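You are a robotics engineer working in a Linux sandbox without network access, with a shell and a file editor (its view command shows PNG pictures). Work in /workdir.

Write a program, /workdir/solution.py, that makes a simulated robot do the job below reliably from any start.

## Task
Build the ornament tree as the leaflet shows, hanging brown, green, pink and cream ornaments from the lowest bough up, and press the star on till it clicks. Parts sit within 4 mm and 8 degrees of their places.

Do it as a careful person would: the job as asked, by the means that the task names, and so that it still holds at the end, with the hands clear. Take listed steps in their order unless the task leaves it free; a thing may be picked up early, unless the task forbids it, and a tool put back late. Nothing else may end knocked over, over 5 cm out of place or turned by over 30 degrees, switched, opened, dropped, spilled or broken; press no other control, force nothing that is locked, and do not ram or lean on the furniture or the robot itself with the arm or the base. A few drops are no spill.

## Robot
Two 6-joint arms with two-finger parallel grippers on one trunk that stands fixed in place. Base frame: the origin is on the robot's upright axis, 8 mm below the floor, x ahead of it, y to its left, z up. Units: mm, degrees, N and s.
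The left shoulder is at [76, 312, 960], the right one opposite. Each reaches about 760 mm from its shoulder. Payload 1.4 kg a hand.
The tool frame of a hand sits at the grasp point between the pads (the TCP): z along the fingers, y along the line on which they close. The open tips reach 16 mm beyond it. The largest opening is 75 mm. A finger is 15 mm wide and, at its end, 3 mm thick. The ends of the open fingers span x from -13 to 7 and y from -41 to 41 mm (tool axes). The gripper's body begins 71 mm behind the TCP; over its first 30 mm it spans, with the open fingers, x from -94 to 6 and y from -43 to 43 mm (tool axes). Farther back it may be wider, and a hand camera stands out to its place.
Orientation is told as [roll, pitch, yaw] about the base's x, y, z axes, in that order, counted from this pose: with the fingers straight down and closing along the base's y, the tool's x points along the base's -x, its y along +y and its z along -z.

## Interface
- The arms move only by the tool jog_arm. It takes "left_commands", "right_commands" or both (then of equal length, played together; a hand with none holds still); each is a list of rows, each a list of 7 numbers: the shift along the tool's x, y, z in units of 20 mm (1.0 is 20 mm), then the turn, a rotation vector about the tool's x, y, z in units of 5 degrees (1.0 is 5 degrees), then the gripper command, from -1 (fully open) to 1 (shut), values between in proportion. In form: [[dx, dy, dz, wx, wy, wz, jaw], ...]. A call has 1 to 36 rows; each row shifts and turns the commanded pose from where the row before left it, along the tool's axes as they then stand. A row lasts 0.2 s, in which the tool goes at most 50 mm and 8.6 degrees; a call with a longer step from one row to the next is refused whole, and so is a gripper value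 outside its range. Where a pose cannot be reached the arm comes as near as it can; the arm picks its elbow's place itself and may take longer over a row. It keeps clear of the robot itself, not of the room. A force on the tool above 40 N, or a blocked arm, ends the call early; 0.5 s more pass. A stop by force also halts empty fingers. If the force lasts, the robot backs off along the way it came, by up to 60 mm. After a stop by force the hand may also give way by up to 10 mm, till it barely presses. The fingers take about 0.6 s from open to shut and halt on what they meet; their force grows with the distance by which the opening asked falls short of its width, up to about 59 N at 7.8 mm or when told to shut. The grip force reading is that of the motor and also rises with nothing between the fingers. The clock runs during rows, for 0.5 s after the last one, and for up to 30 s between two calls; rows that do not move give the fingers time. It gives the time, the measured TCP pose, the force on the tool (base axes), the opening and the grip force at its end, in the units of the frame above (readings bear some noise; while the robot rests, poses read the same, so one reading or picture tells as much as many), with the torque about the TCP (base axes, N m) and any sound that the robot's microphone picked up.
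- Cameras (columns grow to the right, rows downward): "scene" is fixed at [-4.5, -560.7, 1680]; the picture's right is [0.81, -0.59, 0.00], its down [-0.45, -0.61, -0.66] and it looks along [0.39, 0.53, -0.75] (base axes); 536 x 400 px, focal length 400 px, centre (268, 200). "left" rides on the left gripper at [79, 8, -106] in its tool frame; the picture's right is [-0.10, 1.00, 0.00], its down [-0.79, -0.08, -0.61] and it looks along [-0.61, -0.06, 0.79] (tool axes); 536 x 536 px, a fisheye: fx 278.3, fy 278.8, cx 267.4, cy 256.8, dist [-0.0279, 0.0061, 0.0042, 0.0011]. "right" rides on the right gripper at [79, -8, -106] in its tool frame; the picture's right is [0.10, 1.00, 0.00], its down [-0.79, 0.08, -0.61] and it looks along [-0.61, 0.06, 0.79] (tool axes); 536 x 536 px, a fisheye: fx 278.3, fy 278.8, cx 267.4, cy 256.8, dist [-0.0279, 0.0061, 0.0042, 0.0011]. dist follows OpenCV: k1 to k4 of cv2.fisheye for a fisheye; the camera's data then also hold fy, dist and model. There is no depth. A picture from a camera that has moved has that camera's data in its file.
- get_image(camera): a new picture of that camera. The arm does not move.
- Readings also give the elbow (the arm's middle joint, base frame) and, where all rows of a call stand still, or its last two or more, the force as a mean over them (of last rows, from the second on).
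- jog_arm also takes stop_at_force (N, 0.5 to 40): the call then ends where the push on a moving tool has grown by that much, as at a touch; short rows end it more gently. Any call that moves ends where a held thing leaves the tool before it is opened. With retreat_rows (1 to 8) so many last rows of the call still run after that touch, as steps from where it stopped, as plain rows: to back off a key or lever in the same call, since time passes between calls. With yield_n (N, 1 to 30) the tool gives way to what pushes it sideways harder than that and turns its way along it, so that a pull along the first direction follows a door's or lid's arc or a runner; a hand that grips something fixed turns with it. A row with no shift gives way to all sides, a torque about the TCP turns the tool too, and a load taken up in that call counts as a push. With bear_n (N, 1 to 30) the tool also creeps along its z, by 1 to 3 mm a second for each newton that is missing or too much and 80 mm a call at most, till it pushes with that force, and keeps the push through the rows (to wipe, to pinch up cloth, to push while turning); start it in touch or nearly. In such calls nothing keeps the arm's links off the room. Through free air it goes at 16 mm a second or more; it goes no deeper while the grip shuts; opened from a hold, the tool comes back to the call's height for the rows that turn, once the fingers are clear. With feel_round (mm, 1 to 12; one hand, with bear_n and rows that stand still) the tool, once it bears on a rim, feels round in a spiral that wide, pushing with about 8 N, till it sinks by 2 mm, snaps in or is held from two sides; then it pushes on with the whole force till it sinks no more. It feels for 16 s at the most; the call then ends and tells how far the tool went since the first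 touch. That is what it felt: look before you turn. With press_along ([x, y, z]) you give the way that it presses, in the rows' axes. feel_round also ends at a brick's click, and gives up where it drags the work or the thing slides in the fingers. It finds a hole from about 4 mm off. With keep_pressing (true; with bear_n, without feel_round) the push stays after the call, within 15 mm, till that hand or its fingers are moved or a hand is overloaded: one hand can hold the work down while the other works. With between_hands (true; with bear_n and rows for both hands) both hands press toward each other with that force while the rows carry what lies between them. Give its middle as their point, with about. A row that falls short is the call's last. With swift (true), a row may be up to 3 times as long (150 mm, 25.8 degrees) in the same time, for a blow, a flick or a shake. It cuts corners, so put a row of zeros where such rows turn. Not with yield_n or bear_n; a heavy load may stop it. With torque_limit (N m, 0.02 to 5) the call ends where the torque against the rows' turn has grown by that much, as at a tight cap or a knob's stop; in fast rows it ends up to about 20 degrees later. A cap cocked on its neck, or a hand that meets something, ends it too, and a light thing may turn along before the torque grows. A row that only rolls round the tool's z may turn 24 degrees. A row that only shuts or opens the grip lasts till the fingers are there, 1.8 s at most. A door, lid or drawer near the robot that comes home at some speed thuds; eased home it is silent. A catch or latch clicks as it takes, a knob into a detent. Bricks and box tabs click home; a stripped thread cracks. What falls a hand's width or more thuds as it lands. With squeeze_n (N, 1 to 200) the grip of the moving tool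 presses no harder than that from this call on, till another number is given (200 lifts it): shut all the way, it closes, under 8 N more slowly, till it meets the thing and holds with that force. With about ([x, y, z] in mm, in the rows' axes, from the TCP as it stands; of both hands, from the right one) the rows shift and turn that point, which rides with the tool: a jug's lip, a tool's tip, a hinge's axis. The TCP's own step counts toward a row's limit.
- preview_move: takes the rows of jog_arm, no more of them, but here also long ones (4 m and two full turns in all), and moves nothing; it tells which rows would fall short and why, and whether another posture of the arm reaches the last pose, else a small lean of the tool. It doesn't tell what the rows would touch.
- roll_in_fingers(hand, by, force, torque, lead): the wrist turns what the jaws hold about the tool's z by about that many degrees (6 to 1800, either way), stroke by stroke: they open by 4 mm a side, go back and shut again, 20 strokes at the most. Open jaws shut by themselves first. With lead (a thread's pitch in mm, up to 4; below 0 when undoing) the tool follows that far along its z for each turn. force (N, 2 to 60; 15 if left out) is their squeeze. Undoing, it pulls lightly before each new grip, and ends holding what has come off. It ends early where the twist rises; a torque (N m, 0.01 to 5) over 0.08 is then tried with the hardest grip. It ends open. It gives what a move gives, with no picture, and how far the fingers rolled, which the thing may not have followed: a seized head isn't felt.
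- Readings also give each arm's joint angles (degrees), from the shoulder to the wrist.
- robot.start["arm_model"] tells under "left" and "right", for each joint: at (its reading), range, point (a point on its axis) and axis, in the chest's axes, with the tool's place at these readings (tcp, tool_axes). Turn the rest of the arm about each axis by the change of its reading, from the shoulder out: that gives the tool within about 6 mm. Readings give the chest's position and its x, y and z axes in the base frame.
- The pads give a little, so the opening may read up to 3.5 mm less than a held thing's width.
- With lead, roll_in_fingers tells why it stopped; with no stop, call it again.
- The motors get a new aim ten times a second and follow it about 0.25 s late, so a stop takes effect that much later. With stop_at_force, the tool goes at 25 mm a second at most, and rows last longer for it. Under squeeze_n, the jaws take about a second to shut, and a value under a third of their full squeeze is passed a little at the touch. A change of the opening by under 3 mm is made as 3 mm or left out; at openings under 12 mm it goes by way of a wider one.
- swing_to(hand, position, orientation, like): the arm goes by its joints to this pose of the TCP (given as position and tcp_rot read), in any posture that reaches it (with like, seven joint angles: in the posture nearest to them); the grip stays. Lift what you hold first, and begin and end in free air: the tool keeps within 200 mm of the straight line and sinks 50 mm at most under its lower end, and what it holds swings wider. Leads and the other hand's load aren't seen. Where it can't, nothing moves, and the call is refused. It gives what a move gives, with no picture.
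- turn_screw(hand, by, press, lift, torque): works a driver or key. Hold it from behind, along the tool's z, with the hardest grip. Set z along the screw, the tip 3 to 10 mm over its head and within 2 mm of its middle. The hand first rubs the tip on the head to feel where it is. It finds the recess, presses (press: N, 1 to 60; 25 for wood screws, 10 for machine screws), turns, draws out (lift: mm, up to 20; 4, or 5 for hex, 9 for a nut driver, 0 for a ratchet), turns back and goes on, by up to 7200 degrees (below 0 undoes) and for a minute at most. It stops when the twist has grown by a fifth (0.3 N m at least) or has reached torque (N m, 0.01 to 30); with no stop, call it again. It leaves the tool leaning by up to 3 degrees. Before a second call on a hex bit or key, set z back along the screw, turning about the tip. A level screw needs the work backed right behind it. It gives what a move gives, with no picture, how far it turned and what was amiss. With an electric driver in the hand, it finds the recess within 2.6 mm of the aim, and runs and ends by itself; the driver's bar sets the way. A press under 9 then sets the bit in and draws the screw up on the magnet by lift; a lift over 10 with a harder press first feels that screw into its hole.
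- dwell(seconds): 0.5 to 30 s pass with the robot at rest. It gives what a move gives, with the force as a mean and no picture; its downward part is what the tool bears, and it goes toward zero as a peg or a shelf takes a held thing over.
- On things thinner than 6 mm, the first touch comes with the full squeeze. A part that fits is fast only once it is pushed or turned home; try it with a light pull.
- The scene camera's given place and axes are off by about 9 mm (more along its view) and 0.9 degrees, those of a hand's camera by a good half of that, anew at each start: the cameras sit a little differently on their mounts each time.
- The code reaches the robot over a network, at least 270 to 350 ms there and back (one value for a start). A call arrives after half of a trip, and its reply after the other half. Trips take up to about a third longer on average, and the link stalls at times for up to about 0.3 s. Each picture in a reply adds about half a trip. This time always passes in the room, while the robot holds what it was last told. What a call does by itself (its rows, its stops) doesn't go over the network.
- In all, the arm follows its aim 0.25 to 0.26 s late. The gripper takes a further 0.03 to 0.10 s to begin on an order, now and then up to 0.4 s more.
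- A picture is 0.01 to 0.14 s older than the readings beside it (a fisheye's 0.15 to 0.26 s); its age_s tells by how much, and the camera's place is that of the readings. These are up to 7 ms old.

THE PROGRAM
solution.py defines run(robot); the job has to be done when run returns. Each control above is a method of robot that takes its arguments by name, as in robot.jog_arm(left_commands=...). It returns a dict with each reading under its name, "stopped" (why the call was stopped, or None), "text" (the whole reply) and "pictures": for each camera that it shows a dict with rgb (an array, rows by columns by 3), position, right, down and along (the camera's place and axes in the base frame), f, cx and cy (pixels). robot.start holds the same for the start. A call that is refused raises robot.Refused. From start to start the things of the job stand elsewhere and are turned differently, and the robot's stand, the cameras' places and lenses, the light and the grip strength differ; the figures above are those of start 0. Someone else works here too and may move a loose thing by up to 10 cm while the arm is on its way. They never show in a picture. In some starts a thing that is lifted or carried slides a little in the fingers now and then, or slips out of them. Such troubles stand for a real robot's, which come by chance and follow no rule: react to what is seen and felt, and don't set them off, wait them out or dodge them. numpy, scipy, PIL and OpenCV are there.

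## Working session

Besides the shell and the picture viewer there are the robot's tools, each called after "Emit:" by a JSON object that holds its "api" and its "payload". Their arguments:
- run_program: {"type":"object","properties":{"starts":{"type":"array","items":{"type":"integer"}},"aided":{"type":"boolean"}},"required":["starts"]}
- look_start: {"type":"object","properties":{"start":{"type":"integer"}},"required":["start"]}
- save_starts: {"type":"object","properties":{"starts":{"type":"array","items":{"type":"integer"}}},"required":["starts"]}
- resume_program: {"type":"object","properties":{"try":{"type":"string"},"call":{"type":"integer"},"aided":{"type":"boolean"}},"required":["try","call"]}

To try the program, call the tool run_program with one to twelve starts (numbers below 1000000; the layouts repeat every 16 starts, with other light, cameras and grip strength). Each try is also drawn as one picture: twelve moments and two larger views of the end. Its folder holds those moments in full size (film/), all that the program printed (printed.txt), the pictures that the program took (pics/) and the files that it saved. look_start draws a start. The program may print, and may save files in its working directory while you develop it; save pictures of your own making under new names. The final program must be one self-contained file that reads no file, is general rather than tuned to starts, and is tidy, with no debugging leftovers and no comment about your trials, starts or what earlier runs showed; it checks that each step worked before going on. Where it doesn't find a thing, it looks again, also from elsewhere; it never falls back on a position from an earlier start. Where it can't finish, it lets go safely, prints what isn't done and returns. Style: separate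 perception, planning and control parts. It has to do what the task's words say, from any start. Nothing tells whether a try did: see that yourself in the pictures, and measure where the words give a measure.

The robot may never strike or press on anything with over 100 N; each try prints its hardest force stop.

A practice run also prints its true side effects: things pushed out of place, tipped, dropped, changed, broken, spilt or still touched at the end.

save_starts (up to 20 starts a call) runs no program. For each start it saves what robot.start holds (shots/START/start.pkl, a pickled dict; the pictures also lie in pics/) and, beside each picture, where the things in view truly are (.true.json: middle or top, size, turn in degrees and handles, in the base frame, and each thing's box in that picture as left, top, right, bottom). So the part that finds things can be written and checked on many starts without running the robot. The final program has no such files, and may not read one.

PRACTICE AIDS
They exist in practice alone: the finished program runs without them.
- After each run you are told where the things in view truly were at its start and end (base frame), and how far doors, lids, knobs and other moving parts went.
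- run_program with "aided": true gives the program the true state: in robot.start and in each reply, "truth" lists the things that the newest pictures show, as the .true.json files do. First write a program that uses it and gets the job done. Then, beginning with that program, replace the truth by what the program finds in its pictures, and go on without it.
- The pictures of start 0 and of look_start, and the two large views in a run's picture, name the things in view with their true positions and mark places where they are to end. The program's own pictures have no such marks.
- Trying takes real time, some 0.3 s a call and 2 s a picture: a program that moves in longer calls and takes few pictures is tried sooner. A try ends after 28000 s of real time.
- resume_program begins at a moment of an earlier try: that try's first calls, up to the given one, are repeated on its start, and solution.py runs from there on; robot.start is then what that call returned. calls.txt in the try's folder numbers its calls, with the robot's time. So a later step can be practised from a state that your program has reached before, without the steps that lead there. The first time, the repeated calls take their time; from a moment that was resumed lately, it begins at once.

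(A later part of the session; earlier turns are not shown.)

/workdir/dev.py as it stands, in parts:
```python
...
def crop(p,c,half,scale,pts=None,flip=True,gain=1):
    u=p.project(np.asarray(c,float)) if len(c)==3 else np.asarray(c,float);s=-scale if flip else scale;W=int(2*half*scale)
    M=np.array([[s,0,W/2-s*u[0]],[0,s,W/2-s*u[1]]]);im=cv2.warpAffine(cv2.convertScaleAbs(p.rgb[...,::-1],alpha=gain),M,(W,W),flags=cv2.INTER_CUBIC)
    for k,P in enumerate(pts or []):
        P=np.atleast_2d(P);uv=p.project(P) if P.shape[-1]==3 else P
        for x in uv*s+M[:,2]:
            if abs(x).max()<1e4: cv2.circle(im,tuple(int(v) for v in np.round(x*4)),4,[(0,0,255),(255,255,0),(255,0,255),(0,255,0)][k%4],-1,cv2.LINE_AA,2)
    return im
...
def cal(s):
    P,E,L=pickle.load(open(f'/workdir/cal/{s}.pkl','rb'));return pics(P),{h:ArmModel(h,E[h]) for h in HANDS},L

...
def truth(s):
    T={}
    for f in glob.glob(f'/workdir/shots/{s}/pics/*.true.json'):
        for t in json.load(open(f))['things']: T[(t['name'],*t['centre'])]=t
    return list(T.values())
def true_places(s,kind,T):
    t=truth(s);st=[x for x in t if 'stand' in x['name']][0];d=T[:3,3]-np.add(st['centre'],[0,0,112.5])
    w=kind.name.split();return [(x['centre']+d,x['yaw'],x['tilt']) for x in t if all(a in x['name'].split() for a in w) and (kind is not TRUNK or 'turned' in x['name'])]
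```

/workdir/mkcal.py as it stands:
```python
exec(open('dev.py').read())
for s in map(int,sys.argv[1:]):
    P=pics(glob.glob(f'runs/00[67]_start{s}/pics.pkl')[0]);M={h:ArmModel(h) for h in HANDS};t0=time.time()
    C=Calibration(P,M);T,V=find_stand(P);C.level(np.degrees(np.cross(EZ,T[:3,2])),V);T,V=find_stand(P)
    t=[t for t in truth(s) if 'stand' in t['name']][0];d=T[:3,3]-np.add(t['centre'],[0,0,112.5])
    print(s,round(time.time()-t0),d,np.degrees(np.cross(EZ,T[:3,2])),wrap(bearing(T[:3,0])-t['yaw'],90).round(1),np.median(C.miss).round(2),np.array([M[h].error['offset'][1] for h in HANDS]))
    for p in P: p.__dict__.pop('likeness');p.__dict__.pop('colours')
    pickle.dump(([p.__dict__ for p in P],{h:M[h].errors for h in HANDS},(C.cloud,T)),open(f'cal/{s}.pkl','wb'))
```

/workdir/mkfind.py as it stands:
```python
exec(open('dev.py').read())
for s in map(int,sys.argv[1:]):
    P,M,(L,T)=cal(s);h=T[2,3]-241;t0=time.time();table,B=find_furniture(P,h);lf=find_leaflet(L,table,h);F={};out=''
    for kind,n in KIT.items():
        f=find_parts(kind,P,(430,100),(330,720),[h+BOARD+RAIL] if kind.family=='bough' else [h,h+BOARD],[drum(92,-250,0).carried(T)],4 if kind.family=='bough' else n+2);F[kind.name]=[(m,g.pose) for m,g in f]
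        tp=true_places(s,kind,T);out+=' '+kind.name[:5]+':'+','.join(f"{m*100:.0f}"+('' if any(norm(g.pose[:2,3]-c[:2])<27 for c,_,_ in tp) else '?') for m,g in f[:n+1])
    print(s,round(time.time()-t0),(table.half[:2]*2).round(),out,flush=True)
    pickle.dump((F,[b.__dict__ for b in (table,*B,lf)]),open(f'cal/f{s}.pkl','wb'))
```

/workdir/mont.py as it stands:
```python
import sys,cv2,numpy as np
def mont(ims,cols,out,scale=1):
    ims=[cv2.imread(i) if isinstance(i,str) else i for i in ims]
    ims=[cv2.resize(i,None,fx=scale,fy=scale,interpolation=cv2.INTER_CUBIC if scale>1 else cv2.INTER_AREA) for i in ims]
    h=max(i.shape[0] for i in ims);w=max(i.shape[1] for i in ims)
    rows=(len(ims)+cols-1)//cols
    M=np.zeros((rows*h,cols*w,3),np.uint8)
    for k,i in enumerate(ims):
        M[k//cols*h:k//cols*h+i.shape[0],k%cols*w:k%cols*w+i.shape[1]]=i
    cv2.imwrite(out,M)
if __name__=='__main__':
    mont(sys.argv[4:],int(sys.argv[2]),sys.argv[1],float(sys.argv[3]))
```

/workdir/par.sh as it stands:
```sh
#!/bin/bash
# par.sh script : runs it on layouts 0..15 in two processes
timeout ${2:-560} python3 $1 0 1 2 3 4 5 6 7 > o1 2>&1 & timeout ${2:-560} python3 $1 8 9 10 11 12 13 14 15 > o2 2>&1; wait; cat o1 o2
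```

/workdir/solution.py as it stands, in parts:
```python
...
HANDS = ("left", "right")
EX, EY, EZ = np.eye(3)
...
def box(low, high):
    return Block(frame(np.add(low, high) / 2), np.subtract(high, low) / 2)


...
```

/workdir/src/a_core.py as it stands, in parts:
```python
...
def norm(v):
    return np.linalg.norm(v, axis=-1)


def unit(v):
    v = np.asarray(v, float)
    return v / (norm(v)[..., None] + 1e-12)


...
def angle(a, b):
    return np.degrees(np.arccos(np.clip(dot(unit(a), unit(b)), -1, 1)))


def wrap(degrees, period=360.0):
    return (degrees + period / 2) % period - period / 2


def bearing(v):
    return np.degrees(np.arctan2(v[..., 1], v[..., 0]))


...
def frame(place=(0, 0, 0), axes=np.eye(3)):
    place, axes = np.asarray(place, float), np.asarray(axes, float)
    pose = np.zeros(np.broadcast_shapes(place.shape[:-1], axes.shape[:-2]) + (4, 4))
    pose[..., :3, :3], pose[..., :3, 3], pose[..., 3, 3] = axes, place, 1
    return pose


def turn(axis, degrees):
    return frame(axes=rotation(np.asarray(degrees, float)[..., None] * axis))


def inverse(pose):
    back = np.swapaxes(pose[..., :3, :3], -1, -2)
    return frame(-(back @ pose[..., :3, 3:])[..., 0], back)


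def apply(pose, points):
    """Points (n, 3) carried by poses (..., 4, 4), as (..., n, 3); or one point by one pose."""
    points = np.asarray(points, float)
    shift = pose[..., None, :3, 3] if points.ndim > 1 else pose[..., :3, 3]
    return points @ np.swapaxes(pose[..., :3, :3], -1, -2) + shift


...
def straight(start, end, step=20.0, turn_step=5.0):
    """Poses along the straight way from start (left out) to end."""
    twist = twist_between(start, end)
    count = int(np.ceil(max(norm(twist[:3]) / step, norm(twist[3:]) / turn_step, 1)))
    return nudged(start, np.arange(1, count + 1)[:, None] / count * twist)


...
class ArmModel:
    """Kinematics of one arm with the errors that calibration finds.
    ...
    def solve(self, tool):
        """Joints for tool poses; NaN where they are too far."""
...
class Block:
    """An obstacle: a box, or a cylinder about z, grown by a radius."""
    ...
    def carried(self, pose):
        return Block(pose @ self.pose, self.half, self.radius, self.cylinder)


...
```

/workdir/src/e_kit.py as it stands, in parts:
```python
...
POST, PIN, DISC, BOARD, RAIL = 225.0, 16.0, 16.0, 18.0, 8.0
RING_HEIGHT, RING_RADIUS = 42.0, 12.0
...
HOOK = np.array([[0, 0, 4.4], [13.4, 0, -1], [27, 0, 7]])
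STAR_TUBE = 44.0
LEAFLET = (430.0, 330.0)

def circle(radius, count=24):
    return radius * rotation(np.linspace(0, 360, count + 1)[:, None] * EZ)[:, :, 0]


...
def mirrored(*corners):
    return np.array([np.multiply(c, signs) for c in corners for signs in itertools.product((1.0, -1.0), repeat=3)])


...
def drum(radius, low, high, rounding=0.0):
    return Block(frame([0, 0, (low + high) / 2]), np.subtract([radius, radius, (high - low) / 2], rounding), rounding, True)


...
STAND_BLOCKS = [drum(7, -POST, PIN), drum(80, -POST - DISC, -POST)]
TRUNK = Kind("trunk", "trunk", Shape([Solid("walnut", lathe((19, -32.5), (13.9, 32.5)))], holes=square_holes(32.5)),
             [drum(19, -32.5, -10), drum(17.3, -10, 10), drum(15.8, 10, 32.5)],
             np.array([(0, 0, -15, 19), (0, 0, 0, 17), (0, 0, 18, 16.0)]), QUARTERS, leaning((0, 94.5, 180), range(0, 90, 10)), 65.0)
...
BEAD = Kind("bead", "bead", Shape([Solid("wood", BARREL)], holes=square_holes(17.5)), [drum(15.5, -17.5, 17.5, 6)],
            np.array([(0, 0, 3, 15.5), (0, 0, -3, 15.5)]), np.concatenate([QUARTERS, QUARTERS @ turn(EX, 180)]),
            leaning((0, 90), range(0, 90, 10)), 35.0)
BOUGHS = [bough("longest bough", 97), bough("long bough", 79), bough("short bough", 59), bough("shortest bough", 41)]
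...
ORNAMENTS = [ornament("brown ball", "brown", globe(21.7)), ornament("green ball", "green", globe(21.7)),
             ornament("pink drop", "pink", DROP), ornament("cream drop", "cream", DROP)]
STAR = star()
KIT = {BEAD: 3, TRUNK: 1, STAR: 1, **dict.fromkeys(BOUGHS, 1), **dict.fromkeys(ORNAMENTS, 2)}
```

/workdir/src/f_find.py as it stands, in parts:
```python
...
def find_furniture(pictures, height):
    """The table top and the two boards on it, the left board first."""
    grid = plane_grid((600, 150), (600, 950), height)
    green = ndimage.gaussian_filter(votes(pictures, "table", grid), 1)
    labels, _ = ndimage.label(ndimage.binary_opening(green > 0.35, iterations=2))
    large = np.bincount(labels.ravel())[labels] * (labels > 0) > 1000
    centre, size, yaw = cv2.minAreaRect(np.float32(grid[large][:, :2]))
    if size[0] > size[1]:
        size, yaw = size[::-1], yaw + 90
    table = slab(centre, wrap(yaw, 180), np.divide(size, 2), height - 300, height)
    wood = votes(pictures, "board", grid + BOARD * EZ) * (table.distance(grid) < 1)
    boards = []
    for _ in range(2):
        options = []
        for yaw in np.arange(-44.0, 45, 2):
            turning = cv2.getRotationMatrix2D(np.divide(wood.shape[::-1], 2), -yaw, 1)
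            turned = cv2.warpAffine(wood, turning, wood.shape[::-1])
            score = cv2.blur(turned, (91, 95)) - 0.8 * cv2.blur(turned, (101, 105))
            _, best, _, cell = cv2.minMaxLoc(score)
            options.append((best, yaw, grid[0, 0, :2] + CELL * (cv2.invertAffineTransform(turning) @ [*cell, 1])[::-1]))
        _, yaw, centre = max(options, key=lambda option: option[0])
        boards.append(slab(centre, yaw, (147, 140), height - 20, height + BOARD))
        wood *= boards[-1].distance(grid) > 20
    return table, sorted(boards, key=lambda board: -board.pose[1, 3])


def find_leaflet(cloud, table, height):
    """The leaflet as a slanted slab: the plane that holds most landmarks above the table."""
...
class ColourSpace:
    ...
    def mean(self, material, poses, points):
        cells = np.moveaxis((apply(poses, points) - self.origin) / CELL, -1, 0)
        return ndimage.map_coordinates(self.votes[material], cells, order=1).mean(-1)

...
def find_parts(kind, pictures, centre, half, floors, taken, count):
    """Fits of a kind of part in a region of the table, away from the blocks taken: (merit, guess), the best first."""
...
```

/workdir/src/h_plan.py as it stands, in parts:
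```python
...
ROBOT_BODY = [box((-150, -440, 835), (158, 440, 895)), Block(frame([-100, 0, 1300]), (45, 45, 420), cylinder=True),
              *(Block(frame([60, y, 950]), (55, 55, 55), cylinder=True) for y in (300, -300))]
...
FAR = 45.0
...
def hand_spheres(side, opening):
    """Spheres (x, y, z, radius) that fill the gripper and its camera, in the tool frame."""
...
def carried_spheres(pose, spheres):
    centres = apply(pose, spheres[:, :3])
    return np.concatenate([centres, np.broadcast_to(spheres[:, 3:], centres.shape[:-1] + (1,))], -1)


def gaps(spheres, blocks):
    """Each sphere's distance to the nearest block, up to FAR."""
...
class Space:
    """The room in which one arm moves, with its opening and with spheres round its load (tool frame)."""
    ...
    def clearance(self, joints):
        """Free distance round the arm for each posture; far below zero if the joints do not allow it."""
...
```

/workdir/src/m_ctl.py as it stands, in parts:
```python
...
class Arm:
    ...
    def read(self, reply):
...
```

```bash
cd /workdir
cat > src/g_world.py <<'E'
@dataclass(eq=False)
class Part:
    kind: Kind
    pose: np.ndarray

    @property
    def place(self):
        return self.pose[:3, 3]

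    @property
    def blocks(self):
        return [block.carried(self.pose) for block in self.kind.blocks]


class World:
    """What is known of the table: furniture, stand, loose parts, and the parts built in (stand frame)."""

    def __init__(self, pictures, cloud, stand):
        self.stand, self.height = stand, stand[2, 3] - POST - DISC
        self.table, self.boards = find_furniture(pictures, self.height)
        depth, width, top = self.table.half
        room = [box((-900, width + 15, -300), (900, width + 300, 1200)),
                box((depth + 15, -900, -300), (depth + 300, 900, 1200)),
                box((-depth, -width - 600, 0), (depth, -width, top + 30)),
                box((-depth, -width - 600, 0), (depth, -width - 100, top + 160))]
        self.furniture = [self.table, *self.boards, find_leaflet(cloud, self.table, self.height),
                          *(block.carried(self.table.pose) for block in room)]
        self.loose, self.built = [], []
        for kind, count in KIT.items():
            self.search(kind, pictures, count)
        for part in self.loose:
            if part.kind.family == "bough":
                self.furniture.append(box((-31, -17, -16), (31, 17, -6.5)).carried(part.pose))
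        for x, y in itertools.product(SEAT_ROWS, SEAT_COLUMNS):
            self.furniture.append(drum(24, 0, self.boards[1].half[2] + SEAT).carried(self.boards[1].pose @ frame([x, y, 0])))

    def search(self, kind, pictures, count, centre=(430, 100), half=(330, 720)):
        """Adds up to so many parts of a kind that the pictures show and that are not known yet."""
        floors = self.height + np.array([0, BOARD] + [BOARD + RAIL] * (kind.family == "bough"))
        taken = [Block(b.pose, b.half, b.radius + 3, b.cylinder) for part in self.loose + self.tree for b in part.blocks]
        taken.append(drum(92 if kind is TRUNK else 14, -POST - DISC, 0).carried(self.stand))
        tries = 6 if kind.family == "bough" else count + 1
        added = []
        for merit, guess in find_parts(kind, pictures, centre, half, floors, taken, tries):
            apart = all(norm(guess.pose[:3, 3] - part.place) > 24 for part in self.loose + self.tree)
            if merit > 0.42 and apart and len(added) < count:
                added.append(Part(kind, guess.pose))
                self.loose.append(added[-1])
        return added

    @property
    def tree(self):
        return [Part(part.kind, self.stand @ part.pose) for part in self.built]

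    def blocks(self, without=None):
        parts = [block for part in self.loose + self.tree if part is not without for block in part.blocks]
        return ROBOT_BODY + self.furniture + [block.carried(self.stand) for block in STAND_BLOCKS] + parts


E
python3 - <<'E'
s=open('/workdir/src/e_kit.py').read()
s=s.replace('KIT = {BEAD: 3, TRUNK: 1, STAR: 1, **dict.fromkeys(BOUGHS, 1), **dict.fromkeys(ORNAMENTS, 2)}','KIT = {STAR: 1, BEAD: 3, **dict.fromkeys(BOUGHS, 1), TRUNK: 1, **dict.fromkeys(ORNAMENTS[::-1], 2)}')
s=s.replace('STAR_TUBE = 44.0','STAR_TUBE = 44.0\nSEAT, SEAT_ROWS, SEAT_COLUMNS = 8.0, (-111, -37, 37, 111), (92, 12)')
open('/workdir/src/e_kit.py','w').write(s)
E
cat >> dev.py <<'E'
def world(s): return pickle.load(open(f'/workdir/cal/w{s}.pkl','rb'))
def edges(b):
    if b.cylinder: return apply(b.pose,circle(b.half[0],16)+b.half[2]*EZ)
    c=mirrored(b.half);return apply(b.pose,np.concatenate([np.linspace(p,q,30) for p,q in itertools.combinations(c,2) if (p!=q).sum()==1]))
E
cat > mkworld.py <<'E'
exec(open('dev.py').read())
for s in map(int,sys.argv[1:]):
    P,M,(L,T)=cal(s);t0=time.time();W=World(P,L,T);pickle.dump(W,open(f'cal/w{s}.pkl','wb'))
    B=inverse(W.boards[1].pose);A=inverse(W.boards[0].pose)
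    print(s,round(time.time()-t0),len(W.loose),[p.kind.name for p in W.loose if not any(norm(p.place-c)<27 for c,_,_ in true_places(s,p.kind,T))],np.mean([apply(B,p.place) for p in W.loose if 'drop' in p.kind.name],0).round(),np.mean([apply(A,p.place) for p in W.loose if 'bough' in p.kind.name],0).round(),[round(angle(p.pose[:3,2],EZ)) for p in W.loose])
E
./par.sh mkworld.py
cat > t3.py <<'E'
exec(open('dev.py').read())
ims=[]
for s,k,c in((1,0,(500,500,700)),(1,4,(600,300,800)),(1,9,(400,-280,750)),(9,3,(600,300,800)),(13,8,(500,450,800)),(11,1,(300,600,700))):
    P,M,_=cal(s);W=world(s);wall=W.furniture[4];f=apply(wall.pose,np.linspace([-900,-wall.half[1],0],[0,-wall.half[1],0],40));f[:,2]=8
    ims.append(crop(P[k],c,120 if k==9 else 200,280/(120 if k==9 else 200),[np.concatenate([edges(b) for b in W.furniture[:4]+W.furniture[8:]]),f]))
mont(ims,3,'v/a.png')
E
timeout 100 python3 t3.py
```

```text
0 43 17 ['star', 'cream drop'] [75. 52. 39.] [ 7. 15. 33.] [114, 1, 1, 0, 2, 1, 2, 4, 1, 3, 6, 1, 1, 123, 97, 101, 1]
1 46 17 ['star', 'cream drop'] [76. 51. 40.] [11. 18. 30.] [76, 1, 1, 1, 4, 5, 15, 167, 94, 1, 0, 1, 4, 97, 2, 98, 1]
2 42 17 ['star', 'cream drop'] [73. 53. 41.] [ 7. 18. 32.] [80, 1, 1, 1, 3, 1, 4, 4, 1, 0, 3, 1, 0, 98, 1, 1, 4]
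3 39 17 ['star', 'cream drop'] [73. 49. 40.] [ 9. 16. 32.] [80, 1, 0, 1, 3, 4, 1, 3, 95, 1, 1, 0, 1, 1, 0, 0, 1]
4 41 17 ['star', 'cream drop'] [73. 52. 41.] [ 6. 21. 30.] [116, 0, 1, 1, 3, 1, 3, 5, 1, 1, 1, 1, 1, 1, 96, 102, 1]
5 43 17 ['star', 'cream drop'] [76. 50. 37.] [ 8. 17. 32.] [116, 1, 0, 1, 4, 6, 2, 2, 96, 0, 0, 0, 1, 1, 1, 0, 1]
6 46 17 ['star', 'cream drop'] [74. 49. 39.] [ 7. 14. 32.] [66, 1, 1, 1, 5, 2, 1, 4, 3, 0, 1, 1, 1, 1, 100, 103, 1]
7 46 17 ['star', 'cream drop'] [74. 50. 41.] [ 7. 13. 34.] [109, 1, 1, 1, 4, 5, 3, 1, 0, 1, 1, 2, 3, 2, 2, 109, 1]
8 45 16 ['star', 'cream drop'] [73. 51. 41.] [ 9. 16. 31.] [94, 1, 1, 0, 2, 1, 1, 0, 0, 1, 1, 1, 0, 3, 100, 0]
9 43 17 ['star', 'cream drop'] [72. 49. 42.] [10. 15. 31.] [94, 1, 1, 1, 1, 1, 4, 3, 1, 0, 1, 0, 0, 101, 1, 1, 2]
10 42 17 ['star', 'cream drop'] [74. 51. 41.] [ 8. 17. 31.] [100, 1, 1, 0, 4, 1, 3, 4, 0, 1, 1, 2, 2, 99, 1, 1, 1]
11 40 17 ['star', 'cream drop'] [79. 49. 35.] [10. 14. 30.] [116, 0, 1, 1, 4, 16, 171, 0, 1, 4, 1, 2, 2, 2, 101, 1, 1]
12 42 17 ['star', 'cream drop'] [75. 49. 41.] [11. 17. 30.] [94, 1, 0, 1, 4, 2, 3, 1, 91, 1, 1, 1, 1, 1, 3, 1, 3]
13 44 17 ['star', 'cream drop'] [76. 50. 39.] [ 9. 17. 32.] [81, 1, 0, 1, 2, 2, 2, 2, 1, 3, 1, 2, 2, 1, 101, 99, 2]
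14 47 17 ['star', 'cream drop', 'brown ball'] [76. 50. 38.] [ 8. 17. 32.] [89, 1, 1, 0, 3, 1, 177, 5, 0, 2, 0, 1, 1, 100, 1, 112, 141]
15 46 17 ['star', 'cream drop'] [76. 52. 39.] [ 7. 15. 31.] [115, 1, 1, 1, 14, 6, 178, 2, 94, 0, 0, 1, 2, 1, 103, 1, 1]
```

View /workdir/v/a.png

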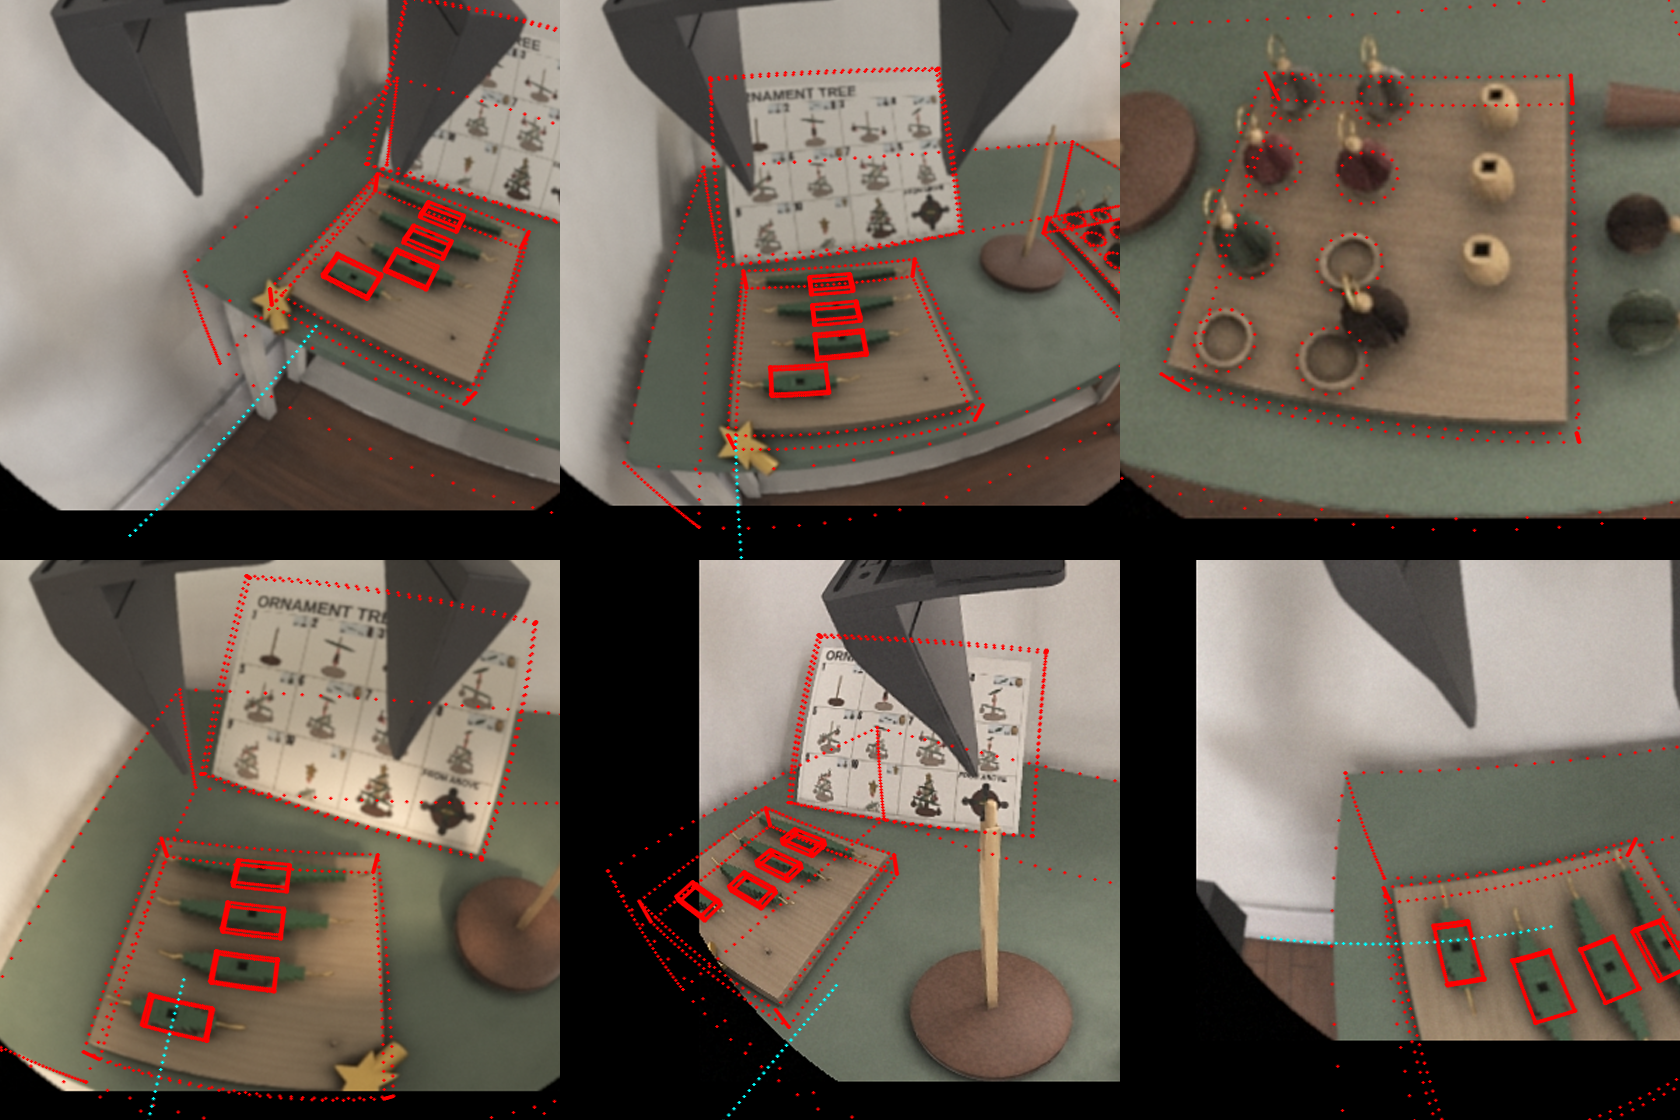

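```bash
cd /workdir; sed -i 's/width + 15/width + 30/; s/depth + 15/depth + 30/' src/g_world.py; sed -i 's/(92, 12)/(90, 10)/' src/e_kit.py; sed -i 's/(147, 140)/(145, 138)/' src/f_find.py
cat > src/i_grasp.py <<'E'
# =============================================================================
# Planning: grasps and places
# =============================================================================

SPARE = 15.0
HOVER = 12.0


@dataclass
class Grasps:
    """Tool poses in a part's frame, the widths that they grip, and how good each grip is in itself."""

    tool: np.ndarray
    width: np.ndarray
    merit: np.ndarray

    def __getitem__(self, index):
        return Grasps(self.tool[index], self.width[index], self.merit[index])

    def __len__(self):
        return len(self.merit)

    def best(self, count):
        return self[np.argsort(-self.merit)[:count]]


def random_grasps(kind, count, random):
    spin, slant, depth = random.uniform(0, 360, count), np.zeros(count), random.uniform(2, 7, count)
    spot, merit = np.zeros((count, 3)), np.zeros(count)
    if kind.family == "bough":
        spot[:, 0] = random.uniform(-34, 34, count)
        spin, depth, merit = random.choice([0, 180], count), np.full(count, 8.0), -abs(spot[:, 0]) / 40
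        width = np.full(count, 25.0)
    elif kind.family == "trunk":
        spot[:, 2] = random.uniform(0, 23, count)
        width = 34 - 0.16 * spot[:, 2]
    elif kind.family == "bead":
        width = np.full(count, 31.0)
    elif kind.family == "star":
        spot[:, 2], depth = -37, random.uniform(6, 10, count)
        spin, width = random.choice([90, 270], count) + random.normal(0, 15, count), np.full(count, 20.0)
    else:
        slant, width = random.normal(0, 3 if "drop" in kind.name else 30, count), np.full(count, 44.0)
        merit = -abs(slant) / 60
    tool = frame(spot) @ turn(EZ, spin) @ turn(EX, slant) @ turn(EY, random.uniform(0, 360, count)) @ frame(-depth[:, None] * EZ)
    clear = np.zeros(count, bool)
    for opening in np.unique(width.round()):
        same = width.round() == opening
        clear[same] = gaps(carried_spheres(tool[same], hand_spheres(1, opening + 6)), kind.blocks).min(-1) > 1
    return Grasps(tool, width, merit)[clear]


def feasible(model, blocks, grasps, tools, spare, load=None):
    """The grasps for which the arm can take all the tool poses (grasps, poses), with room and slack as merit."""
    joints = model.solve(tools)
    slack, room = model.slack(joints).min(-1), np.full(len(grasps), FAR)
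    for k, opening in itertools.product(range(tools.shape[1]), np.unique(np.ceil(grasps.width / 3) * 3)):
        left = (slack > 3) & (room > 1) & (np.ceil(grasps.width / 3) * 3 == opening)
        if left.any():
            room[left] = np.minimum(room[left], Space(model, blocks, opening + spare).clearance(joints[left, k]))
    merit = grasps.merit - 3 / np.maximum(slack, 3) - 2 / np.maximum(room, 1)
    return Grasps(grasps.tool, grasps.width, merit)[(slack > 3) & (room > 1)]


def lifted(tool, heights):
    """The tool drawn upward within the plane of its fingers."""
    closing = tool[..., :3, 1]
    return frame(np.asarray(heights, float)[:, None] * unit(EZ - closing * closing[..., 2:])[..., None, :]) @ tool[..., None, :, :]


def withdrawn(tool, distances):
    return tool[..., None, :, :] @ frame(-np.asarray(distances, float)[:, None] * EZ)


def picking(model, blocks, pose, grasps):
    return feasible(model, blocks, grasps, lifted(pose @ grasps.tool, [0, 20, 45]), SPARE)


def placing(model, blocks, kind, way, grasps):
    """The grasps with which the arm can take a part along a way and then let go of it."""
    dense = np.concatenate([way[:1]] + [straight(a, b, 25) for a, b in itertools.pairwise(way)])
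    grasps = feasible(model, blocks, grasps, dense[::-1] @ grasps.tool[:, None], 0)
    return feasible(model, blocks + Part(kind, way[-1]).blocks, grasps, withdrawn(way[-1] @ grasps.tool, [0, 20, 40]), SPARE)


@dataclass(eq=False)
class Step:
    """One part's way onto the tree, as its poses in the stand's frame."""

    kind: Kind
    way: np.ndarray


def leaflet_steps():
    """The leaflet's stages in their order; the steps within a stage may be taken in any order."""
    stages, height = [], -POST
    for level, (limb, trinket) in enumerate(zip(BOUGHS, ORNAMENTS)):
        for kind in (BEAD if level else TRUNK, limb):
            way = frame((np.array([[PIN + HOVER], [0], [height]]) + kind.height / 2) * EZ) @ turn(EZ, 90 * level)
            stages.append([Step(kind, way)])
            height += kind.height
        _, dip, tip = limb.shape.wires[0]
        rings = np.array([tip + [HOVER, 0, -1], dip + [1, 0, 3], dip - (RING_RADIUS - 2) * EZ])
        stages.append([Step(trinket, way[-1] @ end @ frame(rings - RING_HEIGHT * EZ)) for end in limb.alike])
    return stages + [[Step(STAR, frame((np.array([[PIN + HOVER], [PIN], [0]]) + STAR_TUBE) * EZ))]]


E
cat >> dev.py <<'E'
def snapped(s):
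    W=world(s)
    for p in W.loose:
        if p.kind.family=='bough' or angle(p.pose[:3,2],EZ)<8: p.pose=frame([*p.place[:2],W.height+18+{'bough':14,'bead':17.5,'trunk':32.5,'ornament':22}[p.kind.family]])@turn(EZ,bearing(p.pose[:3,0]))
    W.furniture[8:12]=[box((-31, -17, -16), (31, 17, -6.5)).carried(p.pose) for p in W.loose if p.kind.family=='bough']
    K={k.name:k for k in KIT}
    for p in W.loose: p.kind=K[p.kind.name]
    return W
E
cat > t2.py <<'E'
exec(open('dev.py').read())
M={h:ArmModel(h) for h in HANDS};rng=np.random.default_rng(0);G={k:random_grasps(k,6000 if k.family=='ornament' else 2000,rng) for k in KIT}
for s in map(int,sys.argv[1:]):
  for yaw in (0,90):
    W=snapped(s);t0=time.time();W.stand=frame(W.stand[:3,3])@turn(EZ,yaw+[t for t in truth(s) if 'stand' in t['name']][0]['yaw']);out=[]
    for st in sum(leaflet_steps(),[]):
        k=st.kind;parts=[p for p in W.loose if p.kind is k];r='';got=None
        for h in HANDS:
            for p in parts:
                g=picking(M[h],W.blocks(p),p.pose,G[k])
                if any(len(placing(M[h],W.blocks(p),k,W.stand@st.way@a,g)) for a in k.alike): r+=h[0].upper();got=p;break
        if not got and parts:
            got=parts[0];r='('+''.join(h[0] for h in HANDS if len(picking(M[h],W.blocks(got),got.pose,G[k])))+('^' if angle(got.pose[:3,2],EZ)<10 else '_')+''.join(h[0] for h in HANDS if len(placing(M[h],W.blocks(got),k,W.stand@st.way,G[k])))+')'
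        if got: W.loose.remove(got)
        W.built.append(Part(k,st.way[-1]));out.append(k.family[:2]+':'+r)
    print(s,round(time.time()-t0),round(wrap(bearing(W.stand[:3,0]),180)),*out,flush=True)
E
./par.sh t2.py
```

```text
0 4 -66 tr:LR bo:L or:LR or:(lr_l) be:LR bo:L or:(lr_l) or:(r_lr) be:LR bo:L or:L or:LR be:R bo:L or:LR or:(lr^l) st:(l_)
0 3 24 tr:LR bo:L or:L or:(lr_lr) be:LR bo:L or:(lr_lr) or:(r_lr) be:LR bo:L or:LR or:L be:R bo:L or:LR or:L st:(l_)
1 4 -18 tr:(r_lr) bo:(^lr) or:LR or:(r_) be:R bo:(l^r) or:LR or:L be:R bo:L or:(r^r) or:R be:R bo:(l^r) or:(r^lr) or:R st:(l_)
1 4 72 tr:(r_lr) bo:(^r) or:R or:(r_l) be:R bo:L or:(r_r) or:LR be:R bo:(l^r) or:(r^lr) or:R be:R bo:L or:R or:(r^r) st:(l_)
2 3 3 tr:L bo:L or:L or:LR be:L bo:(l^) or:L or:R be:L bo:L or:LR or:L be:L bo:(l^lr) or:LR or:L st:(l_)
2 3 -87 tr:L bo:(l^) or:L or:LR be:L bo:L or:LR or:L be:L bo:(l^r) or:LR or:L be:L bo:L or:L or:L st:(l_)
3 3 73 tr:(r_lr) bo:(^r) or:LR or:L be:R bo:(l^lr) or:R or:LR be:R bo:L or:L or:R be:R bo:L or:R or:R st:(_)
3 3 -17 tr:(r_lr) bo:(^lr) or:(lr^lr) or:LR be:R bo:L or:L or:LR be:R bo:L or:LR or:(r^lr) be:R bo:L or:R or:(r^lr) st:(_)
4 3 -3 tr:L bo:(l^) or:LR or:(lr_l) be:L bo:L or:LR or:(lr_l) be:L bo:L or:L or:L be:L bo:L or:L or:LR st:(l_)
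4 4 87 tr:L bo:(l^) or:LR or:(lr_l) be:L bo:(l^l) or:L or:(lr_lr) be:L bo:L or:L or:LR be:L bo:L or:L or:(lr^l) st:(l_)
5 3 6 tr:(r_lr) bo:L or:LR or:L be:LR bo:L or:LR or:L be:LR bo:L or:L or:LR be:LR bo:L or:L or:R st:(l_)
5 3 -84 tr:(r_lr) bo:L or:LR or:L be:LR bo:L or:L or:LR be:LR bo:L or:L or:LR be:LR bo:L or:LR or:(lr^lr) st:(l_)
6 4 -67 tr:LR bo:L or:L or:(lr_lr) be:LR bo:L or:LR or:(r_lr) be:LR bo:L or:LR or:L be:LR bo:L or:L or:LR st:(_)
6 4 23 tr:LR bo:(l^) or:(lr_lr) or:L be:LR bo:L or:LR or:(r_l) be:LR bo:L or:L or:LR be:LR bo:L or:L or:LR st:(_)
7 3 -12 tr:LR bo:L or:LR or:(lr_) be:LR bo:(l^r) or:LR or:L be:LR bo:L or:(lr^) or:LR be:LR bo:(l^r) or:L or:R st:(l_)
7 3 78 tr:LR bo:(l^) or:LR or:(lr_l) be:LR bo:L or:(lr^) or:LR be:LR bo:(l^r) or:L or:R be:LR bo:L or:LR or:(lr^r) st:(l_)
8 4 13 tr: bo:(l^) or:(lr_l) or:L be:R bo:L or:LR or:L be:LR bo:L or:L or:LR be:LR bo:L or:L or:LR st:(l_)
8 4 -77 tr: bo:L or:LR or:(lr_l) be:R bo:(l^r) or:L or:L be:LR bo:L or:L or:LR be:LR bo:L or:LR or:L st:(l_)
9 3 -47 tr:LR bo:L or:LR or:R be:R bo:(l^r) or:R or:(lr_l) be:R bo:L or:R or:LR be:R bo:(l^r) or:L or:R st:(lr_)
9 3 43 tr:LR bo:(l^r) or:LR or:L be:R bo:L or:R or:(lr_lr) be:R bo:(l^r) or:L or:R be:R bo:L or:LR or:R st:(lr_)
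10 3 31 tr:LR bo:L or:LR or:L be:LR bo:L or:LR or:(lr_lr) be:LR bo:L or:L or:LR be:R bo:L or:L or:R st:(l_)
10 2 -59 tr:LR bo:L or:L or:L be:LR bo:L or:L or:L be:LR bo:L or:L or:LR be:R bo:L or:LR or:L st:(l_)
11 3 69 tr:LR bo:(l^r) or:LR or:L be:LR bo:L or:(lr^lr) or:(r_lr) be:LR bo:L or:L or:R be:LR bo:L or:LR or:R st:(l_)
11 2 -21 tr:LR bo:L or:LR or:LR be:LR bo:L or:L or:R be:LR bo:L or:LR or:R be:LR bo:L or:R or:(r^l) st:(lr_)
12 3 70 tr:(r_lr) bo:(^) or:LR or:L be:LR bo:(^lr) or:(lr^r) or:LR be:LR bo:(l^r) or:L or:R be:R bo:L or:LR or:(lr^) st:(_)
12 3 -20 tr:(r_lr) bo:(^l) or:(lr^) or:LR be:LR bo:(^r) or:L or:LR be:LR bo:L or:LR or:(lr^) be:R bo:(l^r) or:R or:L st:(_)
13 3 -44 tr:LR bo:L or:L or:(lr_lr) be:LR bo:L or:LR or:(r_l) be:LR bo:L or:LR or:LR be:LR bo:L or:L or:LR st:(_)
13 3 46 tr:LR bo:L or:LR or:(lr_l) be:LR bo:L or:LR or:(r_lr) be:LR bo:L or:L or:LR be:LR bo:L or:LR or:R st:(_)
14 3 25 tr:LR bo:L or:(lr_l) or:(_lr) be:LR bo:L or:L or:(r_lr) be:LR bo:L or:LR or:L be:LR bo:L or:LR or:L st:(l_)
14 3 -65 tr:LR bo:L or:(lr_l) or:(_lr) be:LR bo:L or:LR or:(r_lr) be:LR bo:L or:LR or:L be:LR bo:L or:L or:LR st:(l_)
15 3 10 tr:(r_lr) bo:L or:LR or:L be:LR bo:L or:LR or:(lr_lr) be:LR bo:L or:L or:LR be:LR bo:L or:L or:R st:(l_)
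15 3 -80 tr:(r_lr) bo:L or:LR or:L be:LR bo:L or:L or:LR be:LR bo:L or:L or:LR be:LR bo:L or:LR or:(lr^l) st:(l_)
```

```bash
cd /workdir && ls && wc -l src/*.py
```

```text
G12.pkl
__pycache__
ba0.pkl
ba0.py
ba1.pkl
ba1.py
ba1b.py
ba2.py
ba2b.py
cal
cal12.pkl
cal12b.pkl
dev.py
kin.py
mk.sh
mkcal.py
mkfind.py
mkworld.py
mont.py
o1
o2
par.sh
pics
runs
shots
shp.py
solution.py
src
start0
t1.py
t2.py
t3.py
tones.pkl
v
  237 src/a_core.py
  139 src/b_cam.py
   57 src/base.py
  164 src/c_cal.py
  163 src/d_fit.py
    3 src/dog.py
   16 src/e1.py
   26 src/e2.py
   28 src/e3.py
   14 src/e4.py
  136 src/e_kit.py
  173 src/f_find.py
   59 src/g_world.py
  159 src/h_plan.py
  107 src/i_grasp.py
   68 src/m_ctl.py
   21 src/x12.py
 1570 total
```

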